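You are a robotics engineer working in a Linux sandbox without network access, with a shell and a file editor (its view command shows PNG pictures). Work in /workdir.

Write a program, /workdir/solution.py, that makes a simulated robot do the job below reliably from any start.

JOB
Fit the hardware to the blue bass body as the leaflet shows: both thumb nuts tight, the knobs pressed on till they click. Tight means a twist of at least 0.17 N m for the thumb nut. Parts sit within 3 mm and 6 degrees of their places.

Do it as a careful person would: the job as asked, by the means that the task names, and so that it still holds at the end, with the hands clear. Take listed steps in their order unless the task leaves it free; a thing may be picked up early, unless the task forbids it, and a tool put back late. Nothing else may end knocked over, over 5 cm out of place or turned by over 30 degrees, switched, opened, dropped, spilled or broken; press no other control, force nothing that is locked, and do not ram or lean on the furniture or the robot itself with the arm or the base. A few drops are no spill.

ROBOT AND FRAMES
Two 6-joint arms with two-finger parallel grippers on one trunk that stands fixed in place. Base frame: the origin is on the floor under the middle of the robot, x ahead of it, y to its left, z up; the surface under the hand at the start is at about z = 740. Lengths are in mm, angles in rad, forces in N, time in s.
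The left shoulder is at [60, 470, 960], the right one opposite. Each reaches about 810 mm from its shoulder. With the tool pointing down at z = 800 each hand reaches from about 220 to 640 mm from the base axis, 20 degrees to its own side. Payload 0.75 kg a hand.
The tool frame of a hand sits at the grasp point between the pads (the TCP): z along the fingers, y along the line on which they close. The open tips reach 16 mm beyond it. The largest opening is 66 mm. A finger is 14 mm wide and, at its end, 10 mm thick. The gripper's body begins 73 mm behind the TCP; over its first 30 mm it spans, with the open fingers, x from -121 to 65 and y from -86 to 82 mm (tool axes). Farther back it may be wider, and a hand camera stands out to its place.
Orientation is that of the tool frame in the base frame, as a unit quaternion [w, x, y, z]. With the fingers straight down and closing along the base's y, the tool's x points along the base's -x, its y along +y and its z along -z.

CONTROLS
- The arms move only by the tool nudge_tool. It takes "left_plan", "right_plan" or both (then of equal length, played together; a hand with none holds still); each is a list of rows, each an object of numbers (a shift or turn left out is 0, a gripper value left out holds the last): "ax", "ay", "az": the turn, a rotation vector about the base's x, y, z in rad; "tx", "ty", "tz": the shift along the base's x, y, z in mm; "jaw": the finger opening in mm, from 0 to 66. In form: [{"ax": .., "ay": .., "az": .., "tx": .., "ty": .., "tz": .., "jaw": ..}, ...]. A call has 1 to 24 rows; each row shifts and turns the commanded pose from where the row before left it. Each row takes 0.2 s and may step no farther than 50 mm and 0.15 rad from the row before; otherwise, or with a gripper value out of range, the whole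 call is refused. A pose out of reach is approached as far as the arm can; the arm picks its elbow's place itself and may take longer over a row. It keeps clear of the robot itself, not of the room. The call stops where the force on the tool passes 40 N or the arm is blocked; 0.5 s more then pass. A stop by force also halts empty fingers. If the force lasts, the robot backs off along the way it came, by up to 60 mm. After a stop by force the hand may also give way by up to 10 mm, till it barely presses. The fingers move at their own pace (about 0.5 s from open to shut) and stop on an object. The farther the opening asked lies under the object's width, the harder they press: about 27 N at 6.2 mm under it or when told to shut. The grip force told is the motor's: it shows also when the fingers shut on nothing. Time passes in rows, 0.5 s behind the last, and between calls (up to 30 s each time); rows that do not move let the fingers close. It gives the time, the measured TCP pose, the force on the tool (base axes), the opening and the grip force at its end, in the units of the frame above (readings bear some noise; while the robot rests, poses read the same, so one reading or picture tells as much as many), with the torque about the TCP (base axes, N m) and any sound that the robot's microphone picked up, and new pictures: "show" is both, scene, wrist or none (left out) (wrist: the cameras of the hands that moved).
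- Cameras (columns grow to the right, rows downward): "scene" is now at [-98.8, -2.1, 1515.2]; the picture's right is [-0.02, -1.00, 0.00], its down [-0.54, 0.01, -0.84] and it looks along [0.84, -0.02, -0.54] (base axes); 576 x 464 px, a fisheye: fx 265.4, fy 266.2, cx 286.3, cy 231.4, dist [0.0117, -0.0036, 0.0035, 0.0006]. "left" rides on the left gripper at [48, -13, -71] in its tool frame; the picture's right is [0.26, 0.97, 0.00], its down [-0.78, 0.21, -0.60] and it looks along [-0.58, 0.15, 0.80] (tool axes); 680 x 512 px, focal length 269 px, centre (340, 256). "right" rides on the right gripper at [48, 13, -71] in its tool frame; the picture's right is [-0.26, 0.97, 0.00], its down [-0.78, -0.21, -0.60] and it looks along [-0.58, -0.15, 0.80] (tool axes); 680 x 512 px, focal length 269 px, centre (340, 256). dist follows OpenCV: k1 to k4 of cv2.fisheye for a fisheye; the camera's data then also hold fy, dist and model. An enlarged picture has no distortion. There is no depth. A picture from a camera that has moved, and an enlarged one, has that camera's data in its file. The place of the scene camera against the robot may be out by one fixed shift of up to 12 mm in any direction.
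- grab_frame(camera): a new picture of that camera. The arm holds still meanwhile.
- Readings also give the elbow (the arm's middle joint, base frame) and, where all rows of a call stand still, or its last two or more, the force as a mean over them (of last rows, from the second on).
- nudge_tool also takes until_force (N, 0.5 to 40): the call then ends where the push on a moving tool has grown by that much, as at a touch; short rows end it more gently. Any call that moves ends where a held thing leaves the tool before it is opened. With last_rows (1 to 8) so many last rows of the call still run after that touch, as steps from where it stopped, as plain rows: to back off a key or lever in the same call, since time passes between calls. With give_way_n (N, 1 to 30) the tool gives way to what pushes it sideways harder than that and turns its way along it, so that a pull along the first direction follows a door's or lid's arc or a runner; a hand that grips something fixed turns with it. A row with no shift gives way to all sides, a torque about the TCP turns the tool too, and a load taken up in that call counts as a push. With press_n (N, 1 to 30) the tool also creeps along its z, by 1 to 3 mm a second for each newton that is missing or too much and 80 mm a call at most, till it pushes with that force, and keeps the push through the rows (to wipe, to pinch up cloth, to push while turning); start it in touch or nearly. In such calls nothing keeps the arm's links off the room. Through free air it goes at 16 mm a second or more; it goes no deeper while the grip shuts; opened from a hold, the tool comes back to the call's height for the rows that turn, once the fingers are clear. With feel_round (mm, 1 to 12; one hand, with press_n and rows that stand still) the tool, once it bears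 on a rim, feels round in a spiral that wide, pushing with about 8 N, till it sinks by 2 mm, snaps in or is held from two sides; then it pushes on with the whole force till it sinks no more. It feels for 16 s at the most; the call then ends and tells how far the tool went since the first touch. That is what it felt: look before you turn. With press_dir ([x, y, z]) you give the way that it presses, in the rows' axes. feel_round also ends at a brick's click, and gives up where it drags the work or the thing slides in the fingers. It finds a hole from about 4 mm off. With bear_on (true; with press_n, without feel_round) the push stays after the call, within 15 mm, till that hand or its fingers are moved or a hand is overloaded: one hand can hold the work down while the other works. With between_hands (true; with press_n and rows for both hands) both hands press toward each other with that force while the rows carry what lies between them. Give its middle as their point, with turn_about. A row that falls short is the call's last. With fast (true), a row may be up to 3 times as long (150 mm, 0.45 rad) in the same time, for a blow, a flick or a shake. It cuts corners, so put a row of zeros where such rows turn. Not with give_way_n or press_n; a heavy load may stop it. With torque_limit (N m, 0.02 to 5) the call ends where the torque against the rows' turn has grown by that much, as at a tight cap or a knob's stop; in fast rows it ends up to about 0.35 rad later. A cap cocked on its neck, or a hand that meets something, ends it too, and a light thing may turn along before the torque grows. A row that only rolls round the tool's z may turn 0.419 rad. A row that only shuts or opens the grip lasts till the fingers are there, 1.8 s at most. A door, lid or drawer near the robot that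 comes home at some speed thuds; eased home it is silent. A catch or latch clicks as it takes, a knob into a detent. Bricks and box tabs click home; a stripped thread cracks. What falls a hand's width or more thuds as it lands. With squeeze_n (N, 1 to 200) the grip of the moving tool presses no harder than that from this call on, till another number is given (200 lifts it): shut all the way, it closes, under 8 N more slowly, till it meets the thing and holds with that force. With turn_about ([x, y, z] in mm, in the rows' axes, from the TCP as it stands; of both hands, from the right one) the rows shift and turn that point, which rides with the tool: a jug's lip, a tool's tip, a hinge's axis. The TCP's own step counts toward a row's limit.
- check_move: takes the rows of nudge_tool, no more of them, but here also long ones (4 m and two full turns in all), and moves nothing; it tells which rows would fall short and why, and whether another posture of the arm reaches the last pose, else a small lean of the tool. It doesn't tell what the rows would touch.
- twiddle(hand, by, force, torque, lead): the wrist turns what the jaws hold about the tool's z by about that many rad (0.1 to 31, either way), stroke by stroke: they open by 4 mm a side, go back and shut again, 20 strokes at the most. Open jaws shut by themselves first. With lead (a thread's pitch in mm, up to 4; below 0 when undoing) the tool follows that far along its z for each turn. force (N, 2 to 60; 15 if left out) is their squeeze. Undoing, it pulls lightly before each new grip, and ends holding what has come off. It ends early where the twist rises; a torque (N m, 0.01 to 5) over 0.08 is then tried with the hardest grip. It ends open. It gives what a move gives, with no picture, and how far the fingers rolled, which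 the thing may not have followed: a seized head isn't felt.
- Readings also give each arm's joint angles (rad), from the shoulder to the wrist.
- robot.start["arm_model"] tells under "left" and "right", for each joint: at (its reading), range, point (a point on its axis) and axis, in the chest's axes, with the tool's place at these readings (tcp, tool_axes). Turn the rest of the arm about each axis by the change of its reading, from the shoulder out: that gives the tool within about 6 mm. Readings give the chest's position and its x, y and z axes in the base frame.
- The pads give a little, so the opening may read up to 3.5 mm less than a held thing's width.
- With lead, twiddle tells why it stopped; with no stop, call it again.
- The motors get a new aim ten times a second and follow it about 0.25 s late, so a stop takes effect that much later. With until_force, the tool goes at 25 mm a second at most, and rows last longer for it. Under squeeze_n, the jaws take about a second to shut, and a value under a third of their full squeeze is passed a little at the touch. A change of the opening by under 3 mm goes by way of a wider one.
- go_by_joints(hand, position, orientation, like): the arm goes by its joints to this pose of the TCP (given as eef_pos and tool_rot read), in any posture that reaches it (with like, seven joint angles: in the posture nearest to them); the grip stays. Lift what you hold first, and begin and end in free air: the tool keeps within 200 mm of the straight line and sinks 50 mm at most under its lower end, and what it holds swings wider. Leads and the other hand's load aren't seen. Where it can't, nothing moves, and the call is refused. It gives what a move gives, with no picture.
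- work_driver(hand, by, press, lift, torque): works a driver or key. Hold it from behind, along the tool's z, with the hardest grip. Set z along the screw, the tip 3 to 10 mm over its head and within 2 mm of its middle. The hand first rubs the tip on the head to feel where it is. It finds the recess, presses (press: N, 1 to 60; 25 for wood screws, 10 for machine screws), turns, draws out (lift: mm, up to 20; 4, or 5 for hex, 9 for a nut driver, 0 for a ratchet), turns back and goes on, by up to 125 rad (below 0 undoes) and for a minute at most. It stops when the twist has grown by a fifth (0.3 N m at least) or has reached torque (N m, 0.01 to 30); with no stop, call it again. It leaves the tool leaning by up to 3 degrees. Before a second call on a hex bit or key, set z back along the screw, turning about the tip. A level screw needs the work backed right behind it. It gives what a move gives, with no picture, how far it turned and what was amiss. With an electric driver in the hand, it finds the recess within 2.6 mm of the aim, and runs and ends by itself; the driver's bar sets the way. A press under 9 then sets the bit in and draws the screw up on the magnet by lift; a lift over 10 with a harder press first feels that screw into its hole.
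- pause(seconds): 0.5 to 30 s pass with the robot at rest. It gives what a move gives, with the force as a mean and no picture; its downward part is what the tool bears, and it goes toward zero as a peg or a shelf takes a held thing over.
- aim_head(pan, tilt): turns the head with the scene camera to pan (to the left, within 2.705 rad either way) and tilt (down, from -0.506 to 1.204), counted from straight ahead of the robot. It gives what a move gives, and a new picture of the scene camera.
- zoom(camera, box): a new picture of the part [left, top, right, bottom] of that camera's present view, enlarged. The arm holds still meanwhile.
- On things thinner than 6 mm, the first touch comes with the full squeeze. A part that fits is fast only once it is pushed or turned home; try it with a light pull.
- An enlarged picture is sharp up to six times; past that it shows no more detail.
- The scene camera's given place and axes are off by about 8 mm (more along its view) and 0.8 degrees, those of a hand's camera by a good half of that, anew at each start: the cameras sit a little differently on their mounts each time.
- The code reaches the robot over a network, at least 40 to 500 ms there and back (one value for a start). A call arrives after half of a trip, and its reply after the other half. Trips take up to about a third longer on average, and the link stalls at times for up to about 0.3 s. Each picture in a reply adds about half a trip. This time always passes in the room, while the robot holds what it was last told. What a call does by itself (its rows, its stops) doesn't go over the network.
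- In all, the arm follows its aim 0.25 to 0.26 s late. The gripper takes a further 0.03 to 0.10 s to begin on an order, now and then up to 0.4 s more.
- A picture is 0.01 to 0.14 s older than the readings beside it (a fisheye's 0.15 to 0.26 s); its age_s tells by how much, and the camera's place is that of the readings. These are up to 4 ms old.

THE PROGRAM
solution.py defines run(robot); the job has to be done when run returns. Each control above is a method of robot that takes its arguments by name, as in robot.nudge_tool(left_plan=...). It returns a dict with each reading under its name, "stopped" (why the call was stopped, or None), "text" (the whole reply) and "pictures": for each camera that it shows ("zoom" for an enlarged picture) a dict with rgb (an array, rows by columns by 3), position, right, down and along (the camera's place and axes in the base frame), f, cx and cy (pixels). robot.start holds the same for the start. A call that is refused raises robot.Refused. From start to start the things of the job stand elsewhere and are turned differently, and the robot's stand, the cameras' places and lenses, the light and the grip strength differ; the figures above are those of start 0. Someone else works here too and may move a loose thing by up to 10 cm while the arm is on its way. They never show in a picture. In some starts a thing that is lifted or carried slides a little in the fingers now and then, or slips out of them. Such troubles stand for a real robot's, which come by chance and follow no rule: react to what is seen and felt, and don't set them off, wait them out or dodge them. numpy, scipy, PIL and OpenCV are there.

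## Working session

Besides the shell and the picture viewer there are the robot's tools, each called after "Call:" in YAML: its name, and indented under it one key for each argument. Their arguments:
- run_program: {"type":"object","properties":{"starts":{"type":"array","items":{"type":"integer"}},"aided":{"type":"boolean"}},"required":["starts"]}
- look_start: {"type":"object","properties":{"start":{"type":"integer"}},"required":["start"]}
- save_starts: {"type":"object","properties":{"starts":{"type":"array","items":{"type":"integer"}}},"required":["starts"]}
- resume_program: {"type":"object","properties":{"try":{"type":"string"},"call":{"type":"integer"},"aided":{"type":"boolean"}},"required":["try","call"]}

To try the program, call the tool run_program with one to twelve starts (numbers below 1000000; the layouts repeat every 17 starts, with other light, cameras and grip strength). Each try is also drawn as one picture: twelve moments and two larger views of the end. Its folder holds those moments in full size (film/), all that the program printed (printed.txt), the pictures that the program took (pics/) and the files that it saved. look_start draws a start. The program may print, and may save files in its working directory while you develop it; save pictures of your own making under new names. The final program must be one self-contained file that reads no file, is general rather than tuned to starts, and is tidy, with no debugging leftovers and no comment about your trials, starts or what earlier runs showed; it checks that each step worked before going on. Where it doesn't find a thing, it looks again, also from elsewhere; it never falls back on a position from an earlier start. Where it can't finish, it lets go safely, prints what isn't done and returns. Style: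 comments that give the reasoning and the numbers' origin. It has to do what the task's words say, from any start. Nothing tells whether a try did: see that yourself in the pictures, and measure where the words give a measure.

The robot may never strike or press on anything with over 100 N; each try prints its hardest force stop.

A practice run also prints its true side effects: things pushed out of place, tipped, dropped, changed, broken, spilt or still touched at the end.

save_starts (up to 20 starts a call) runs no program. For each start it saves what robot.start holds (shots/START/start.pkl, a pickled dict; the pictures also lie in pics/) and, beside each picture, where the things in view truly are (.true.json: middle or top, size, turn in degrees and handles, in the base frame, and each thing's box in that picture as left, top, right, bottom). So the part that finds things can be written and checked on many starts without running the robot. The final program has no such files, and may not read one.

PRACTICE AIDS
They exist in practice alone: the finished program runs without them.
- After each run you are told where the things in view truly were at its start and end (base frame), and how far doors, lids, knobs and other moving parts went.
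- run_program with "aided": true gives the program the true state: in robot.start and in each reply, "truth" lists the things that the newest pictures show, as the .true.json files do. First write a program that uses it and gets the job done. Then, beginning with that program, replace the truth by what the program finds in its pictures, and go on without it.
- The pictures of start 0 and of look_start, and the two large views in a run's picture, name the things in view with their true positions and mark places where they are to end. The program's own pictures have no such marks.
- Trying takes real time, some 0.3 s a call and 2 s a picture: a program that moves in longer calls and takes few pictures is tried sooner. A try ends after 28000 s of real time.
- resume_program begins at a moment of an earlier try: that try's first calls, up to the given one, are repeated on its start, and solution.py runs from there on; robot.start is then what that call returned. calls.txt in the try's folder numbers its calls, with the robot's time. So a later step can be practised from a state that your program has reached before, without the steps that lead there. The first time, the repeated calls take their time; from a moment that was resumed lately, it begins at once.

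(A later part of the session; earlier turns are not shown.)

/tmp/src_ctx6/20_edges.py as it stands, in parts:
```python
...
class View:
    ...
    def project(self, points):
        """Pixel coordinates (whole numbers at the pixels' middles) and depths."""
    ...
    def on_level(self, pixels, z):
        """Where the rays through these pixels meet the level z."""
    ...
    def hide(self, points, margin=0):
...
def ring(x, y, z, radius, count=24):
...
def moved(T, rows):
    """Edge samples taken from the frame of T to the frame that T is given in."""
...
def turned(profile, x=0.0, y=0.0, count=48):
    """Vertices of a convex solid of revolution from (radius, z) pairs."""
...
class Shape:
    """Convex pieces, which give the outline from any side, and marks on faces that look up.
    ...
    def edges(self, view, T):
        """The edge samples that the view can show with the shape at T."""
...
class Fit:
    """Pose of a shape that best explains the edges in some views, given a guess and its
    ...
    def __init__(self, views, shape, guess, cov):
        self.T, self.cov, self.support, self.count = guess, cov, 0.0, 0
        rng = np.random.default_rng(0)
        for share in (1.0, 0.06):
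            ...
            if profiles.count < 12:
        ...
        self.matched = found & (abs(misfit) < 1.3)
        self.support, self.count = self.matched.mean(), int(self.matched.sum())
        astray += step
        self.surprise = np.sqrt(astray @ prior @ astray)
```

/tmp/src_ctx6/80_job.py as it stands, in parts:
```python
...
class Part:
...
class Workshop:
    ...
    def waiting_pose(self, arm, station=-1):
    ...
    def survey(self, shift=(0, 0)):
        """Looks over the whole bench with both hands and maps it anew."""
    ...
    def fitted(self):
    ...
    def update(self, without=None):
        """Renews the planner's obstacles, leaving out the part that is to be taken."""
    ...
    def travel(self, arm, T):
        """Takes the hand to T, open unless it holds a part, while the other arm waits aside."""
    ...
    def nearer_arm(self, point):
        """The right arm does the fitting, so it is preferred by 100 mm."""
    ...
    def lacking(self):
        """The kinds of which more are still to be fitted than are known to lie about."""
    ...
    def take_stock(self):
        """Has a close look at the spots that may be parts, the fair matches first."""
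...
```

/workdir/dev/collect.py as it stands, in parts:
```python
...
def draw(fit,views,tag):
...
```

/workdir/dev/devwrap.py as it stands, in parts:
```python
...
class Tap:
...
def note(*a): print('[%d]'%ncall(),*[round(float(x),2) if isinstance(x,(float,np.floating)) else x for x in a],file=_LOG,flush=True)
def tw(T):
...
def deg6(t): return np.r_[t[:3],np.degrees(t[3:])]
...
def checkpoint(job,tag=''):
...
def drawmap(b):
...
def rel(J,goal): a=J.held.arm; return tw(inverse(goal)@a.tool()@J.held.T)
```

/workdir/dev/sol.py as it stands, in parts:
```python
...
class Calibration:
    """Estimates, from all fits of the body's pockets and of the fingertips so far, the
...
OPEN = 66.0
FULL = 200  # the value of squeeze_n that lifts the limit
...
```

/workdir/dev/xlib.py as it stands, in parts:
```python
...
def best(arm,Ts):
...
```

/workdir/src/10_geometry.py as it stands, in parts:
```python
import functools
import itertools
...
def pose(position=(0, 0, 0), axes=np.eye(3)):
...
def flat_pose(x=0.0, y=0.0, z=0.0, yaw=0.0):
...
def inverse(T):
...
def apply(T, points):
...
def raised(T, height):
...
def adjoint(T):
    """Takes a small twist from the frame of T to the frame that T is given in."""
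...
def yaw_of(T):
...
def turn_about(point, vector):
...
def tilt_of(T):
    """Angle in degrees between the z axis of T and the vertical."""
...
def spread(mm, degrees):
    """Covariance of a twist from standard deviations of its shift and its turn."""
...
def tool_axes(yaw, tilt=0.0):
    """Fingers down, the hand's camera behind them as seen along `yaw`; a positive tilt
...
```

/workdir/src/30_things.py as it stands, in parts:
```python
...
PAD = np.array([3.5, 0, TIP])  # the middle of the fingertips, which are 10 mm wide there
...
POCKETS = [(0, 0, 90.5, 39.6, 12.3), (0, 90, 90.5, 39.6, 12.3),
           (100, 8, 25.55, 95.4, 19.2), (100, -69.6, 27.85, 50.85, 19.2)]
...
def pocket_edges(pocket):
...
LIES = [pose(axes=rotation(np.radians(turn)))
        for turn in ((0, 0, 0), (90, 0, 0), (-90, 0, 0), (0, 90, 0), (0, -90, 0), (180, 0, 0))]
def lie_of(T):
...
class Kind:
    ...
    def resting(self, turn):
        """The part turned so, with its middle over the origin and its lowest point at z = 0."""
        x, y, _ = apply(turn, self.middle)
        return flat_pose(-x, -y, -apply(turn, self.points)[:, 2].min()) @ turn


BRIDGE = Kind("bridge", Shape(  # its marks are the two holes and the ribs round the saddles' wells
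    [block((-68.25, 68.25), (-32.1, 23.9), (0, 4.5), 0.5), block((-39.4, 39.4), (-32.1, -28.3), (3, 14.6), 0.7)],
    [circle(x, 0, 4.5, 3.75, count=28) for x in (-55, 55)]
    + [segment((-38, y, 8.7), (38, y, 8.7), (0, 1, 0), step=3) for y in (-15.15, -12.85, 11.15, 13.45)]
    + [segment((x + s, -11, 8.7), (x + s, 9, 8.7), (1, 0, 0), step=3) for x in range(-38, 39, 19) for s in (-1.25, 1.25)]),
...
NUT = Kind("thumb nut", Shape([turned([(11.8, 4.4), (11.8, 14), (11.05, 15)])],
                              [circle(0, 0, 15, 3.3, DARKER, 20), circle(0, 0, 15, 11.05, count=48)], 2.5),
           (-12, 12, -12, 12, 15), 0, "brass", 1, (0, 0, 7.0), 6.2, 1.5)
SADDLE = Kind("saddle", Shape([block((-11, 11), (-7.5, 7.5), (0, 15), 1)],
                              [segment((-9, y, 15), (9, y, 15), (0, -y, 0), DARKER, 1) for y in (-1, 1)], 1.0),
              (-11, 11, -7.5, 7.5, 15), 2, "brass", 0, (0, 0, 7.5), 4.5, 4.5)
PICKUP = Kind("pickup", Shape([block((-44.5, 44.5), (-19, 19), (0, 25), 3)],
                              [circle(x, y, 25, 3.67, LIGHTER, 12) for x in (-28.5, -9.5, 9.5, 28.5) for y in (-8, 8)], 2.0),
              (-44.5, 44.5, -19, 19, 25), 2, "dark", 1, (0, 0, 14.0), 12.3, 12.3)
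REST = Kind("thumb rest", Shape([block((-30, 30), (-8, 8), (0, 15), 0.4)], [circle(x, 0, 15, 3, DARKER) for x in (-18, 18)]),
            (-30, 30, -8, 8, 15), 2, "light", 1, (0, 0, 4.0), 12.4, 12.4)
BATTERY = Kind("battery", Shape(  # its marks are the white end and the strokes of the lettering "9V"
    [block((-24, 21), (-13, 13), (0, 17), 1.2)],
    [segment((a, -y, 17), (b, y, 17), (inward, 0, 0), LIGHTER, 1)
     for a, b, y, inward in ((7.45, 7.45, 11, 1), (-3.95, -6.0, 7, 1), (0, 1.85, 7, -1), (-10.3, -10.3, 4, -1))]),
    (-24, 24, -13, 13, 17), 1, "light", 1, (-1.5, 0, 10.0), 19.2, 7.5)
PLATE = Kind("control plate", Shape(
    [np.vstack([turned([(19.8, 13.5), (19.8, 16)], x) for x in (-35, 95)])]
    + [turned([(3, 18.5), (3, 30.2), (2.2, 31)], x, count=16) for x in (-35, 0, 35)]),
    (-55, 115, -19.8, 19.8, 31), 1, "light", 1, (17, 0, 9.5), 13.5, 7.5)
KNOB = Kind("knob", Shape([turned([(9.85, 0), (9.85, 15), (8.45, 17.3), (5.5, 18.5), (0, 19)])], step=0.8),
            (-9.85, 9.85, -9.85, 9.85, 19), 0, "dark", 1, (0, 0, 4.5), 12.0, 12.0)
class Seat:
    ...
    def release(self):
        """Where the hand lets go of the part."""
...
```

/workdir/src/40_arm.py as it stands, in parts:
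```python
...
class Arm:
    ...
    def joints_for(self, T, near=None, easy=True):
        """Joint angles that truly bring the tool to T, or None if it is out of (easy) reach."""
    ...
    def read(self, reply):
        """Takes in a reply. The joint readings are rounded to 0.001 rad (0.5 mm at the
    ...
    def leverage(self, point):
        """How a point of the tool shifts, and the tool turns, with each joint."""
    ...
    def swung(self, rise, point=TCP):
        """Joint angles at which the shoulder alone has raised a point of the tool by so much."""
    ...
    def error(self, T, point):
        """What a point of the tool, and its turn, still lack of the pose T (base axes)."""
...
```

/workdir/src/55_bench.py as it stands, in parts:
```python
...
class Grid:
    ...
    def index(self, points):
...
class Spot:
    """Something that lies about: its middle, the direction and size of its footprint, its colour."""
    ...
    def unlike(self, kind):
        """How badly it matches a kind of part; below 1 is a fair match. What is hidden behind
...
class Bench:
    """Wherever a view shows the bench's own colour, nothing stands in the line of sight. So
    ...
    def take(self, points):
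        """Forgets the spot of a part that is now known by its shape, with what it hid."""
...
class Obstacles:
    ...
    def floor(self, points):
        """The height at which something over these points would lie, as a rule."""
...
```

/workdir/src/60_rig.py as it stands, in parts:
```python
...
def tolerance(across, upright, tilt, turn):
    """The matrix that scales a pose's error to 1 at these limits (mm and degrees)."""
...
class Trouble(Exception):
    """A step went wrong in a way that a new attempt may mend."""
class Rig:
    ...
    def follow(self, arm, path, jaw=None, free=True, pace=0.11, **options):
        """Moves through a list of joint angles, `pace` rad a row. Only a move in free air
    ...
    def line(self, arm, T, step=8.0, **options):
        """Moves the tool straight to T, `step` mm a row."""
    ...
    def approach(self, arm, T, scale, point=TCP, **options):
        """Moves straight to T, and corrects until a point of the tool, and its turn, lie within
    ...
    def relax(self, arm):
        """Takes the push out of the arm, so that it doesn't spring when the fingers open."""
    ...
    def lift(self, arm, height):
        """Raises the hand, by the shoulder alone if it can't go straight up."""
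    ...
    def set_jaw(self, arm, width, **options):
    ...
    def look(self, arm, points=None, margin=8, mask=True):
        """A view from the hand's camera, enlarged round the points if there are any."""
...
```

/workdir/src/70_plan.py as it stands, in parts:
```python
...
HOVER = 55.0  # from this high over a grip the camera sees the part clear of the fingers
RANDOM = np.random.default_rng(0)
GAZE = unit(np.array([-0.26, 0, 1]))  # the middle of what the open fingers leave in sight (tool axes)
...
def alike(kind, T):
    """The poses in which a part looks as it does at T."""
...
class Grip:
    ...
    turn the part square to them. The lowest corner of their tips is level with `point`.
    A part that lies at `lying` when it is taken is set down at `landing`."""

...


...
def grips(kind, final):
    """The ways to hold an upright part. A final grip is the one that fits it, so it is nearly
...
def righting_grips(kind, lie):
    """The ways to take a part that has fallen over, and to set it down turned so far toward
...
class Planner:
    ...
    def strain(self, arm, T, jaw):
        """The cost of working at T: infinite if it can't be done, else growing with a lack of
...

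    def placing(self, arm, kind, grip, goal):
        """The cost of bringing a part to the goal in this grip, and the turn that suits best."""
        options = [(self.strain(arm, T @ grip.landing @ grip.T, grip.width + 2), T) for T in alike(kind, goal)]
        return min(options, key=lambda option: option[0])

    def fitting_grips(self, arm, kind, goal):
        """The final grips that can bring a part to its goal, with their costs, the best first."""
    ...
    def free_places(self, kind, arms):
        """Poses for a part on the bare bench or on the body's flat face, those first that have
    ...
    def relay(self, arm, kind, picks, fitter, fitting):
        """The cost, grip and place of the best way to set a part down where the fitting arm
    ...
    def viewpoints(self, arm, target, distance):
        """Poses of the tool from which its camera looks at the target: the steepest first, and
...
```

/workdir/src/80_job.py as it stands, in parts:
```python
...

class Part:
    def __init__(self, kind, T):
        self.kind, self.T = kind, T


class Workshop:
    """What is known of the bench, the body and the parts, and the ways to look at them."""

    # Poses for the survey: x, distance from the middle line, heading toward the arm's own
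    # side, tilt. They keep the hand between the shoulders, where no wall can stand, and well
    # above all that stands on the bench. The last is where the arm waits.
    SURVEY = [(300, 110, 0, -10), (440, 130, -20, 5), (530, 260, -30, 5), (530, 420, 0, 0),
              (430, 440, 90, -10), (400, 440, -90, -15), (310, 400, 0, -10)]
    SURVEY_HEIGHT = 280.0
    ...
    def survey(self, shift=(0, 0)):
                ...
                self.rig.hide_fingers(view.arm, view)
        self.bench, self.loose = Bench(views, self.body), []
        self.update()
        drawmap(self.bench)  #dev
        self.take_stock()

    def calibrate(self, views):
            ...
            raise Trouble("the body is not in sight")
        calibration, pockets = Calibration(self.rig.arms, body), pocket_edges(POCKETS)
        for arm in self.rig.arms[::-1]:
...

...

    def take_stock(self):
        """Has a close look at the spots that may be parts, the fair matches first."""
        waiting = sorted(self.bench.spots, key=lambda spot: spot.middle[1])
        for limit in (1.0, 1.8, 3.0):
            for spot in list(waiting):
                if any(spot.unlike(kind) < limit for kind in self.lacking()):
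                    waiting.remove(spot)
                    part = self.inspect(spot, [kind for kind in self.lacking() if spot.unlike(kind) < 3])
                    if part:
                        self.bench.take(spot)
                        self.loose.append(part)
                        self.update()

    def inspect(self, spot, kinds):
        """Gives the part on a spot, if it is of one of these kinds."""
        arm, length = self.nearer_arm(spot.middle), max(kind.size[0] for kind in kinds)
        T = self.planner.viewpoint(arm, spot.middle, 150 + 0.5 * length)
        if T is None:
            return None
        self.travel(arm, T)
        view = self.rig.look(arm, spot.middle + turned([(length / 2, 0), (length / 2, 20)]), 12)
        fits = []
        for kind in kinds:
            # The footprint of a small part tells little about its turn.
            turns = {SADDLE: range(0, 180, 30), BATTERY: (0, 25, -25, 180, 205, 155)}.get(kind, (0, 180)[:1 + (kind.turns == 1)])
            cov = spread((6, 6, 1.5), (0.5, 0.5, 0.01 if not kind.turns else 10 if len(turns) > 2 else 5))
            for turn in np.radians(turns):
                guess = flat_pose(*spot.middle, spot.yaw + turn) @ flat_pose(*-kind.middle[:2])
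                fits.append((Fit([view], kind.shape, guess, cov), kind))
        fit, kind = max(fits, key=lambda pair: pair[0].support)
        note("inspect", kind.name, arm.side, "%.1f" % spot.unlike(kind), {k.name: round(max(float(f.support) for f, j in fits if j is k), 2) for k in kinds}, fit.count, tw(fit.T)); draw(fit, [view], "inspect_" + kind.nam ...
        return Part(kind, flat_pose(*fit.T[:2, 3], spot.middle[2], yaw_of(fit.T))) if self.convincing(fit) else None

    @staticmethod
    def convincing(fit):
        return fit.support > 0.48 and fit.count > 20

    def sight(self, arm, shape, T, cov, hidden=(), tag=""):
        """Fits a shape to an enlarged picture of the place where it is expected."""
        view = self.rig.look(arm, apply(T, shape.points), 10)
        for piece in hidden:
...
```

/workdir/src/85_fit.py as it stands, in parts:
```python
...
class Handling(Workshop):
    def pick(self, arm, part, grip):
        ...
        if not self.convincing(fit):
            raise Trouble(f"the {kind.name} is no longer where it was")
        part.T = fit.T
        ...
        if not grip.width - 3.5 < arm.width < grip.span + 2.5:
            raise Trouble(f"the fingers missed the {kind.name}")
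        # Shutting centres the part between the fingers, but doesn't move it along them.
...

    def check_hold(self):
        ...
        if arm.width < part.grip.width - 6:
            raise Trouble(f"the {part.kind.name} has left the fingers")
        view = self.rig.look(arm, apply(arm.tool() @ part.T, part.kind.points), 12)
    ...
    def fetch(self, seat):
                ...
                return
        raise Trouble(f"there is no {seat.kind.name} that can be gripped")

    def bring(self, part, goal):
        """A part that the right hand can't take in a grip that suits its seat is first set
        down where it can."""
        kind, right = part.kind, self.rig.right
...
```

```bash
cd /workdir && python3 - <<'E'
def sub(f,a,b):
    s=open(f).read(); assert s.count(a)==1,(f,a,s.count(a)); open(f,'w').write(s.replace(a,b))
f='src/30_things.py'
sub(f,'''        return flat_pose(-x, -y, -apply(turn, self.points)[:, 2].min()) @ turn
''','''        return flat_pose(-x, -y, -apply(turn, self.points)[:, 2].min()) @ turn

    def doubt(self, T, across, upright, tilt, turn):
        """Covariance of a part's pose T, from its standard deviations in the level and the vertical."""
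        up = T[2, :3] ** 2
        return spread(across + (upright - across) * up, (tilt + (turn - tilt) * up) * (1, 1, 1 if self.turns else 0.01))
''')
f='src/70_plan.py'
sub(f,'''    def placing(self, arm, kind, grip, goal):
        """The cost of bringing a part to the goal in this grip, and the turn that suits best."""
        options = [(self.strain(arm, T @ grip.landing @ grip.T, grip.width + 2), T) for T in alike(kind, goal)]
''','''    def placing(self, arm, kind, grip, goal, held=None):
        """The cost of bringing a part to the goal in this grip, and the turn that suits best.
        `held` is the part's pose in the hand, where that has been seen."""
        tool = grip.landing @ (grip.T if held is None else inverse(held))
        options = [(self.strain(arm, T @ tool, grip.width + 2), T) for T in alike(kind, goal)]
''')
f='src/80_job.py'
sub(f,'''class Part:
    def __init__(self, kind, T):
        self.kind, self.T = kind, T
''','''class Part:
    """A part that lies about at T or, once it has an arm and a grip, lies at T in that hand."""

    def __init__(self, kind, T):
        self.kind, self.T = kind, T
        self.arm = self.grip = None

    def points(self):
        return apply(self.T, self.kind.points)

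    def middle(self):
        return apply(self.T, self.kind.middle)
''')
sub(f,'''        self.bench, self.loose = Bench(views, self.body), []
        self.update()
        drawmap(self.bench)  #dev
        self.take_stock()
''','''        self.bench = Bench(views, self.body, [part.points() for part in self.loose])
        self.update()
        drawmap(self.bench)  #dev
''')
sub(f,'Calibration(self.rig.arms, body), pocket_edges(POCKETS)','Calibration(self.rig.arms, body), Shape(marks=[pocket_edges(p) for p in POCKETS])')
s=open(f).read(); i=s.index('    def take_stock(')
s=s[:i]+'''    def take_stock(self):
        """Has a close look at the spots that may be parts, the fair matches first."""
        waiting = sorted(self.bench.spots, key=lambda spot: spot.middle[1])
        for limit in (1.0, 1.8):
            for spot in list(waiting):
                if any(spot.unlike(kind) < limit for kind in self.lacking()):
                    waiting.remove(spot)
                    with contextlib.suppress(Trouble):  # what is missed here is searched for when its turn comes
                        self.inspect(spot, [kind for kind in self.lacking() if spot.unlike(kind) < 3])

    def inspect(self, spot, kinds):
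        """Notes the part on a spot, if it is of one of these kinds and stands upright."""
        arm, length = self.nearer_arm(spot.middle), max(kind.size[0] for kind in kinds)
        T = next(self.planner.viewpoints(arm, spot.middle, 150 + 0.5 * length), None)
        if T is None:
            return
        self.travel(arm, T)
        view = self.rig.look(arm, spot.middle + turned([(length / 2, 0), (length / 2, 20)]), 12)
        fits = []
        for kind in kinds:
            # The footprint of a small part tells little about its turn.
            turns = {SADDLE: range(0, 180, 30), BATTERY: (0, 25, -25, 180, 205, 155)}.get(kind, (0, 180)[:1 + (kind.turns == 1)])
            for turn in np.radians(turns):
                guess = flat_pose(*spot.middle, spot.yaw + turn) @ kind.resting(np.eye(4))
                fits.append((Fit([view], kind.shape, guess, kind.doubt(guess, 6, 1.5, 0.5, 10 if len(turns) > 2 else 5)), kind))
        fit, kind = max(fits, key=lambda pair: pair[0].support)
        note("inspect", kind.name, arm.side, "%.1f" % spot.unlike(kind), {k.name: round(max(float(f.support) for f, j in fits if j is k), 2) for k in kinds}, fit.count, tw(fit.T)); draw(fit, [view], "inspect_" + kind.name)  #dev
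        if fit.support > 0.6:
            self.adopt(Part(kind, flat_pose(*fit.T[:2, 3], spot.middle[2], yaw_of(fit.T))))

    def adopt(self, part):
        self.bench.take(part.points())
        self.loose.append(part)
        self.update()

    @staticmethod
    def convincing(fit):
        return fit.support > 0.5 and fit.count > 20

    def held_pieces(self, arm):
        return [apply(arm.tool() @ self.held.T, piece) for piece in self.held.kind.shape.pieces] if self.held else []

    def landmarks(self):
        """The body as it looks by now: its empty pockets and the parts fitted so far."""
        taken = [seat.pose()[:2, 3] for seat in self.seats if seat.filled]
        marks = [pocket_edges(pocket) for pocket in POCKETS if not any(np.allclose(xy, pocket[:2], atol=5) for xy in taken)]
        pieces, screens = [], []
        for seat in self.seats:
            if seat.part is not None and seat.kind in (PICKUP, REST):
                marks.append(moved(seat.part, seat.kind.shape.marks))
            if seat.filled:
                T = seat.pose() if seat.part is None else seat.part
                (pieces if seat.part is not None and seat.kind in (REST, PLATE) else screens).extend(
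                    apply(T, piece) for piece in seat.kind.shape.pieces)
        return Shape(pieces, marks, 2.5, screens)

    def sight_body(self, arm):
        """Finds the body anew from where the hand is. That follows any shift of it, and takes
        up what the calibration has left of the arm's errors in this posture."""
        view, landmarks = self.rig.look(arm), self.landmarks()
        for piece in self.held_pieces(arm) + [part.points() for part in self.loose]:
            view.hide(piece, 4)
        if len(landmarks.edges(view, self.body)) < 40:
            return self.body
        for cov in (spread((1.5, 1.5, 0.8), (0.25, 0.25, 0.5)), spread((8, 8, 0.8), (0.25, 0.25, 3))):
            fit = Fit([view], landmarks, self.body, cov)
            note("landmarks", fit.support, fit.count, tw(inverse(self.body) @ fit.T), "sd", deg6(np.sqrt(np.diag(fit.cov)))); draw(fit, [view], "landmarks")  #dev
            if fit.support > 0.6:
                self.body = flat_pose(*fit.T[:2, 3], self.body[2, 3], yaw_of(fit.T))
                return fit.T
        raise Trouble("the body is not where it was")

    def seat_view(self, arm, body, seat):
        """An enlarged view of a seat, in the body's frame, with the parts round it masked."""
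        T = body @ seat.pose()
        view = self.rig.look(arm, apply(T, seat.kind.points), 10)
        others = [apply(body @ other.part, piece)
                  for other in self.fitted() if other is not seat for piece in other.kind.shape.pieces]
        for piece in [piece for piece in others if piece[:, 2].max() > apply(T, seat.kind.middle)[2]] + self.held_pieces(arm):
            view.hide(piece, 2)
        view.camera = inverse(body) @ view.camera
        return view

    @staticmethod
    def fit_seated(views, kind, guess, *doubt):
        shape = Shape(kind.shape.pieces, [kind.shape.marks], kind.shape.step, floor=-guess[2, 3] - 4)
        fit = Fit(views, shape, guess, kind.doubt(guess, *doubt))
        note("seated", kind.name, fit.support, fit.count, tw(inverse(guess) @ fit.T), "sd", deg6(np.sqrt(np.diag(fit.cov)))); draw(fit, views, "seat_" + kind.name)  #dev
        return fit
'''
open(f,'w').write(s)
sub('src/10_geometry.py','import functools','import contextlib\nimport functools')
E
cat > src/82_search.py <<'E'


# ---------------------------------------------------------------------------
# Finding a part again that has been dropped or moved
# ---------------------------------------------------------------------------

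class Searching(Workshop):
    def __init__(self, robot):
        super().__init__(robot)
        self.reference = []  # the overview from before the present part was fetched
        self.last_seen = []  # the points at which a part was lost sight of

    def overview(self):
        """Two views of the body and the bench beside it, always from the same postures."""
        arm, views = self.rig.right, []
        for station in (0, -1):
            self.travel(arm, self.waiting_pose(arm, station))
            views.append(self.rig.look(arm))
        return views

    def changes(self, kind):
        """The points at which the overview has changed by about the size of such a part."""
        grid, level, found = self.bench.grid, self.body[2, 3], []
        for pair in zip(self.reference, self.overview()):
            before, after = (np.log(grid.seen(view, view.smooth, level) + 12) for view in pair)
            both = np.all([ndimage.binary_erosion(grid.seen(view, view.open, level), iterations=2) for view in pair], 0)
            both &= np.linalg.norm(grid.xy - pair[1].camera[:2, 3], axis=2) < 420
            after -= np.median((after - before)[both], 0)
            # The two views differ by a few millimetres, so a cell is compared with its neighbours too.
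            step = np.maximum(after - ndimage.maximum_filter(before, (3, 3, 1)), ndimage.minimum_filter(before, (3, 3, 1)) - after)
            changed = ndimage.binary_opening(both & (step.max(2) > 0.15), np.ones((2, 2)))
            labels, count = ndimage.label(ndimage.binary_dilation(changed, iterations=2))
            for k in range(1, count + 1):
                xy = grid.xy[changed & (labels == k)]
                share = len(xy) * grid.cell ** 2 / kind.size[:2].prod()
                point = Spot(xy, level, None).middle
                pixel = pair[1].project(point)[0]
                for _ in range(2):
                    point = pair[1].on_level(pixel, self.planner.obstacles.floor(point + ring(0, 0, 0, 8)) + kind.middle[2])
                if share > 0.12:
                    found.append((abs(np.log(share)), point))
            drawdiff(pair, step, changed)  #dev
        note("changes", [(round(float(c), 2), p.round()) for c, p in found])  #dev
        return [point for _, point in sorted(found, key=lambda pair: pair[0])]

    def locate(self, kind, point):
        """Looks at a point from three sides and tries every way that such a part may lie there.
        Gives the best match: the edge samples found less those missed, their share, the pose."""
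        arm, radius = self.nearer_arm(point), np.linalg.norm(kind.size) / 2
        poses = list(itertools.islice(self.planner.viewpoints(arm, point, 150 + radius), 14))
        sights, views = [], []
        for _ in poses[:3]:
            T = max(poses, key=lambda T: min([np.linalg.norm(T[:3, :3] @ GAZE - sight) for sight in sights] or [0]))
            sights.append(T[:3, :3] @ GAZE)
            self.travel(arm, T)
            views.append(self.rig.look(arm, point + turned([(radius, -10), (radius, 10)]), 20))
        keep("locate", kind, point, views, self)  #dev
        return self.match(kind, point, views)

    def match(self, kind, point, views):
        trials = []
        for lie in [0, 1, 5] + [2] * (kind.turns == 1) + [3] * (kind is SADDLE):
            turns = kind.turns if lie in (0, 5) else 1
            for degrees in range(0, 360 // turns, 30) if turns else [0]:
                T = flat_pose(*point[:2], 0, np.radians(degrees)) @ kind.resting(LIES[lie])
                T = raised(T, self.planner.obstacles.floor(apply(T, kind.points)))
                trials.append((0, 0, T, kind.doubt(T, 5 + 0.05 * kind.size[0], 4, 6, 10)))
        # The views are fitted one after another, as the camera's place errs by a millimetre in each.
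        for view in views:
            fits = [(Fit([view], kind.shape, T, cov), found, missed) for found, missed, T, cov in trials]
            trials = [(found + fit.count, missed + fit.missed, fit.T, fit.cov + kind.doubt(fit.T, 1, 1, 1, 1))
                      for fit, found, missed in fits]
            trials = sorted(trials, key=lambda trial: trial[1] - trial[0])[:16]
        found, missed, T, _ = trials[0]
        note("located", kind.name, found, missed, "lie", lie_of(T), tw(T), [(a - b, lie_of(c)) for a, b, c, _ in trials[1:8]])  #dev
        for k, view in enumerate(views): draw(Fit([view], kind.shape, T, spread(.7, .5)), [view], "locate%d" % k)  #dev
        return found - missed, found / (found + missed + 10), T

    def pick_out(self, kind, points):
        """Looks at some points for a part of this kind that isn't known yet; notes the best match."""
        known = [part.middle() for part in self.loose] + [apply(self.body @ s.part, s.kind.middle) for s in self.fitted()]
        visited, matches = [], []
        for point in points:
            if len(visited) < 5 and all(np.linalg.norm((point - other)[:2]) > 12 for other in visited):
                visited.append(point)
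                score, support, T = self.locate(kind, point)
                if support > 0.55 and all(np.linalg.norm(apply(T, kind.middle) - other) > 9 for other in known):
                    matches.append((score, T))
                    if support > 0.75:
                        break
        if matches:
            self.adopt(Part(kind, max(matches, key=lambda match: match[0])[1]))
        return bool(matches)

    def search(self, kind):
        """Looks where things have changed and where the part was last; then over the whole bench."""
        if not (self.last_seen and self.pick_out(kind, self.changes(kind)[:3] + self.last_seen)):
            earlier = self.bench
            self.survey(RANDOM.uniform(-25, 25, 2) * (self.whim > 1))
            spots = sorted(self.bench.spots, key=lambda spot: spot.unlike(kind) + (earlier.loose[earlier.grid.index(spot.middle)] > 0))
            if not self.pick_out(kind, [spot.middle + (0, 0, kind.middle[2]) for spot in spots if spot.unlike(kind) < 3]):
                raise Trouble(f"no {kind.name} is to be found")
        self.last_seen = []
E
cat > src/85_fetch.py <<'E'


# ---------------------------------------------------------------------------
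# Fetching the parts
# ---------------------------------------------------------------------------

class Handling(Searching):
    def pick(self, arm, part, grip):
        kind, rig = part.kind, self.rig
        self.update()
        self.travel(arm, raised(part.T @ grip.start, HOVER))
        view = rig.look(arm, part.points(), 10)
        fit = Fit([view], kind.shape, part.T, kind.doubt(part.T, 4, 1.5, 0.5, 3))
        note("hover", kind.name, fit.support, fit.count, tw(inverse(part.T) @ fit.T)); draw(fit, [view], "hover_" + kind.name)  #dev
        self.loose.remove(part)
        self.last_seen = [part.middle()]
        if not self.convincing(fit):
            raise Trouble(f"the {kind.name} is no longer where it was")
        T = fit.T @ grip.start
        rig.approach(arm, raised(T, np.ptp(part.points()[:, 2])), tolerance(2, 5, 2, 2), step=15, jaw=grip.opening)
        rig.approach(arm, T, tolerance(0.8, 1, 1, 1.2), PAD, step=5)
        note("grip at", deg6(arm.error(T, PAD)))  #dev
        rig.set_jaw(arm, 0, squeeze_n=FULL)
        note("width", arm.width, arm.grip)  #dev
        if not grip.width - 3.5 < arm.width < grip.span + 2.5:
            raise Trouble(f"the fingers missed the {kind.name}")
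        # Shutting squares and centres the part between the fingers, but doesn't move it along them.
        part.arm, part.grip, part.T = arm, grip, inverse(grip.T)
        part.T[[0, 2], 3] += (inverse(arm.tool()) @ T)[[0, 2]] @ np.r_[PAD, 1] - PAD[[0, 2]]
        self.held = part
        self.update()
        rig.line(arm, raised(T, 35), 10)

    def gripping(self):
        return self.held is not None and self.held.arm.width > 0.6 * self.held.grip.width

    def check_hold(self):
        """Sees how the part lies in the fingers now, and tells whether that could be made out.
        It may have slid along the pads, or turned about the line between them."""
        part, arm = self.held, self.held.arm
        if not self.gripping():
            raise Trouble(f"the {part.kind.name} has left the fingers")
        view = self.rig.look(arm, apply(arm.tool(), part.points()), 12)
        view.camera = arm.mount
        to_part, fits = adjoint(inverse(part.T) @ pose(PAD - (0, 0, 4))), []
        for mm, degrees in ((1.2, 1.5), (4, 9)):
            cov = to_part @ spread((mm, 0.6, mm), (degrees / 3, degrees, degrees / 3)) @ to_part.T
            fits.append(Fit([view], part.kind.shape, part.T, cov))
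            note("held", part.kind.name, fits[-1].support, fits[-1].count, tw(inverse(part.T) @ fits[-1].T), arm.width); draw(fits[-1], [view], "held%d" % mm)  #dev
        fit = fits[1] if fits[1].support > fits[0].support + 0.08 else fits[0]
        if self.convincing(fit):
            part.T = fit.T
        return self.convincing(fit)

    def let_go(self):
        arm = self.held.arm
        self.rig.relax(arm)
        self.held = None
        self.rig.set_jaw(arm, min(OPEN, arm.width + 6), squeeze_n=FULL)
        self.rig.lift(arm, 25)

    def set_down(self, place):
        part, arm = self.held, self.held.arm
        self.travel(arm, raised(place @ part.grip.landing @ inverse(part.T), 35))
        seen = self.check_hold()
        T = place @ part.grip.landing @ inverse(part.T)
        self.rig.approach(arm, raised(T, 4 if seen else 15), tolerance(2, 1.5, 1.5, 2), part.T[:3, 3])
        self.rig.line(arm, raised(T, -1.5), 2, free=False)
        note("set down", deg6(arm.error(T, part.T[:3, 3])))  #dev
        if not self.gripping():
            raise Trouble(f"the {part.kind.name} has left the fingers")
        now = arm.tool() @ part.T
        self.last_seen = [apply(now, part.kind.middle)]
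        self.let_go()
        if seen and np.allclose(part.grip.landing, np.eye(4)):
            self.last_seen = []
            self.adopt(Part(part.kind, flat_pose(*now[:2, 3], place[2, 3], yaw_of(now))))

    def put_away(self):
        """Sets the held part down on a free place, so that it can be taken anew."""
        part = self.held
        for place in itertools.islice(self.planner.free_places(part.kind, (part.arm, self.rig.right)), 600):
            cost, end = self.planner.placing(part.arm, part.kind, part.grip, place, part.T)
            if cost < 6 + self.whim:
                return self.set_down(end)
        raise Trouble(f"there is no room to set the {part.kind.name} down")

    def fetch(self, seat):
        """Gets a part for a seat into the right hand, or a step nearer to that; the nearest
        comes first, since one that has gone astray may be in the way."""
        goal = self.body @ seat.release()
        parts = [part for part in self.loose if part.kind is seat.kind]
        for part in sorted(parts, key=lambda part: np.linalg.norm(part.middle() - goal[:3, 3])):
            if self.bring(part, goal):
                return
        raise Trouble(f"there is no {seat.kind.name} that can be gripped")

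    def bring(self, part, goal):
        """A part that the right hand can't take in a grip that suits its seat is first set
        down where it can. Tells whether there was a way."""
        kind, right, lie = part.kind, self.rig.right, lie_of(part.T)
        self.update(without=part)
        fitting = self.planner.fitting_grips(right, kind, goal)
        direct = [] if lie else self.planner.picks(right, part.T, fitting)
        note("direct", kind.name, tw(part.T), fitting[0][0] if fitting else None, direct[0][0] if direct else None)  #dev
        if not direct or direct[0][0] > fitting[0][0] + 6 + self.whim:
            any_grips = [(grip.cost, grip) for grip in (righting_grips(kind, lie) if lie else grips(kind, False))]
            options = [(arm, self.planner.picks(arm, part.T, any_grips)) for arm in self.rig.arms]
            for arm, picks in sorted(options, key=lambda option: option[1][0][0] if option[1] else np.inf):
                cost, grip, place = self.planner.relay(arm, kind, picks, right, fitting)
                if cost < (direct[0][0] if direct else np.inf):
                    note("relay", arm.side, cost, picks[0][0], tw(place), "tilt", np.degrees(grip.tilt), "skew", np.degrees(grip.skew))  #dev
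                    self.pick(arm, part, grip)
                    self.set_down(place)
                    return True
        if direct:
            self.pick(right, part, direct[0][1])
        return bool(direct)
E
rm src/85_fit.py
cat > src/87_fit.py <<'E'


# ---------------------------------------------------------------------------
# Fitting the parts
# ---------------------------------------------------------------------------

# The seats leave a part about 0.7 mm a side, so a miss is followed by tries this far off.
PECKS = np.vstack([np.zeros((1, 3)), ring(0, 0, 0, 0.8, 6)[[0, 2, 4, 1, 3, 5]], ring(0, 0, 0, 1.5, 4)])
STROKE = 2.6  # the wrist rolls this far either way (rad); its ends are at 3.05


class Fitting(Handling):
    def offer(self, seat):
        """Holds the part over its seat, and looks at both from there; gives the part's goal."""
        arm, kind, part = self.rig.right, seat.kind, self.held
        end = self.planner.placing(arm, kind, part.grip, self.body @ seat.release())[1]
        seat.turn = seat.turn @ inverse(self.body @ seat.release()) @ end
        if kind is NUT:
            seat.turn = seat.turn @ flat_pose(yaw=arm.joints_for(end @ part.grip.T)[5] + 2.0)
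        self.travel(arm, raised(self.body @ seat.pose() @ inverse(part.T), kind.entry + 32))
        body = self.sight_body(arm)
        if seat.base is not None:
            fit = self.fit_seated([self.seat_view(arm, body, seat.base)], seat.base.kind, seat.base.part, 0.6, 0.3, 0.4, 0.4)
            if self.convincing(fit):
                body = body @ fit.T @ inverse(seat.base.part)
        seen = self.check_hold()
        slip = part.T @ part.grip.T
        note("slip", apply(slip, PAD) - PAD, tw(slip)[3:])  #dev
        if not seen or abs(apply(slip, PAD) - PAD).max() > 3.5 or tilt_of(slip) > (4 if kind is NUT else 10):
            raise Trouble(f"the {kind.name} has slid in the fingers")
        return body @ seat.pose()

    def height(self, goal):
        return (self.rig.right.tool() @ self.held.T)[2, 3] - goal[2, 3]

    def lower(self, goal, height):
        """Lowers the held part toward this height over its goal; gives the height it gets to."""
        self.rig.line(self.rig.right, raised(goal, height) @ inverse(self.held.T), 2, free=False)
        note("lowered", height, rel(self, goal))  #dev
        return self.height(goal)

    def enter(self, goal):
        """Brings the held part into the mouth of its seat; gives the height it gets to. Every joint
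        that moves adds a scatter of its own, so the last bit is done by the shoulder alone, and the
        part is first lined up on the arc that this takes."""
        rig, arm, kind = self.rig, self.rig.right, self.held.kind
        point, mouth = self.held.T[:3, 3], raised(goal, kind.entry)
        arc = arm.leverage(point)[:, 1] / arm.leverage(point)[2, 1]
        T = pose(3.5 * arc[:3]) @ turn_about(mouth[:3, 3], 3.5 * arc[3:]) @ mouth @ inverse(self.held.T)
        off_arc = np.eye(6) - np.outer(arc - np.eye(6)[2], np.eye(6)[2])
        turn = min(1.0, np.degrees(0.7 / kind.size[0])) if kind.turns else 10
        rig.approach(arm, T, tolerance(0.25, 1.2, 0.7, turn) @ off_arc, point)
        note("lined up", deg6(off_arc @ arm.error(T, point)))  #dev
        rig.follow(arm, [arm.swung(kind.entry - 4 - self.height(goal), point)], free=False, pace=0.004)
        note("dipped", rel(self, goal))  #dev
        return self.height(goal)

    def insert(self, goal):
        """Tells whether the held part goes into its seat, or comes to bear on the rim."""
        kind = self.held.kind
        bottom = kind.entry - kind.depth
        return self.enter(goal) < kind.entry - 1.5 and self.lower(goal, bottom - 2) < bottom + min(3, kind.depth / 2)

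    def press_on(self, goal):
        """Pushes a knob onto its shaft, harder and harder, and tells whether it clicks."""
        clicks = self.rig.clicks
        if self.enter(goal) < KNOB.entry - 1.5:
            for lead in range(0, 20, 4):
                self.lower(goal, -lead)
                note("knob", Tap.calls[-1][2]["right_ft_force"] if len(Tap.calls) > 1 else 0, self.rig.clicks)  #dev
                if self.rig.clicks > clicks:
                    return True
        return False

    def nut_pose(self, goal, hold, roll):
        """Joint angles, with this roll of the wrist, at which the point `hold` of the upright
        tool is at the goal."""
        arm = self.rig.right
        q = np.r_[arm.q[:5], roll]
        for _ in range(2):
            axes = tool_axes(yaw_of(arm.tool(np.r_[q[:5], roll])) + np.pi)
            q = arm.joints_for(pose(goal[:3, 3] - axes @ hold, axes), q, easy=False)
            if q is None:
                raise Trouble("the stud is out of reach")
        return q

    def roll(self, goal, hold, angle, **options):
        arm = self.rig.right
        path = [self.nut_pose(goal, hold, roll) for roll in np.linspace(arm.q[5], angle, 5)[1:]]
        return self.rig.follow(arm, path, free=False, pace=0.29, fast=True, **options)

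    def start_thread(self, goal):
        """Sets a nut on its stud and gives it most of a turn; tells whether it then holds against a pull."""
        rig, arm = self.rig, self.rig.right
        self.enter(goal)
        hold = self.held.T[:3, 3]
        self.roll(raised(goal, self.height(goal) - 1.5), hold, STROKE)
        before = self.height(goal)
        note("first stroke", rel(self, goal))  #dev
        rig.follow(arm, [arm.swung(5, hold)], free=False, pace=0.004)
        note("pulled", rel(self, goal))  #dev
        return self.height(goal) < before + 2.5

    def fit(self, seat):
        arm, kind = self.rig.right, seat.kind
        way = {NUT: self.start_thread, KNOB: self.press_on}.get(kind, self.insert)
        for offset in PECKS * (0.6 if kind is NUT else 1):
            goal = pose(offset) @ self.offer(seat)
            checkpoint(self, "offered " + kind.name) if not offset.any() else None  #dev
            if way(goal):
                seat.filled, seat.fast = True, kind is not NUT
                return self.let_go()
            self.rig.lift(arm, kind.entry + 10 - self.height(goal))
        raise Trouble(f"the {kind.name} doesn't go into its seat")

    def examine(self, seat):
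        """Looks at a seat from two sides; gives the pose of the part there, or None."""
        arm, kind, views = self.rig.right, seat.kind, []
        grip = self.planner.fitting_grips(arm, kind, self.body @ seat.release())
        poses = list(itertools.islice(self.planner.viewpoints(arm, apply(self.body @ seat.pose(), kind.middle), 150), 7))
        if not poses:
            raise Trouble(f"the {kind.name} can't be looked at")
        for T in max(itertools.product(poses, poses), key=lambda pair: np.linalg.norm((pair[0] - pair[1])[:3, :3] @ GAZE)):
            self.travel(arm, T)
            views.append(self.seat_view(arm, self.sight_body(arm), seat))
        fits = [self.fit_seated(views, kind, seat.pose(), mm, mm, degrees, degrees) for mm, degrees in ((1, 1.5), (4, 6))]
        fit = fits[1] if fits[1].support > fits[0].support + 0.08 else fits[0]
        return fit.T if self.convincing(fit) else None
E
python3 - <<'E'
def sub(f,a,b):
    s=open(f).read(); assert s.count(a)==1,(f,a,s.count(a)); open(f,'w').write(s.replace(a,b))
sub('/workdir/src/87_fit.py','''        grip = self.planner.fitting_grips(arm, kind, self.body @ seat.release())
''','')
f='/workdir/src/20_edges.py'
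sub(f,'self.T, self.cov, self.support, self.count = guess, cov, 0.0, 0','self.T, self.cov, self.support, self.count, self.missed = guess, cov, 0.0, 0, 0')
sub(f,'''        self.support, self.count = self.matched.mean(), int(self.matched.sum())
        astray += step
        self.surprise = np.sqrt(astray @ prior @ astray)
''','''        self.support, self.count, self.missed = self.matched.mean(), int(self.matched.sum()), int((~self.matched).sum())
''')
E
grep -n surprise src/*
```

```text
(no output)
```

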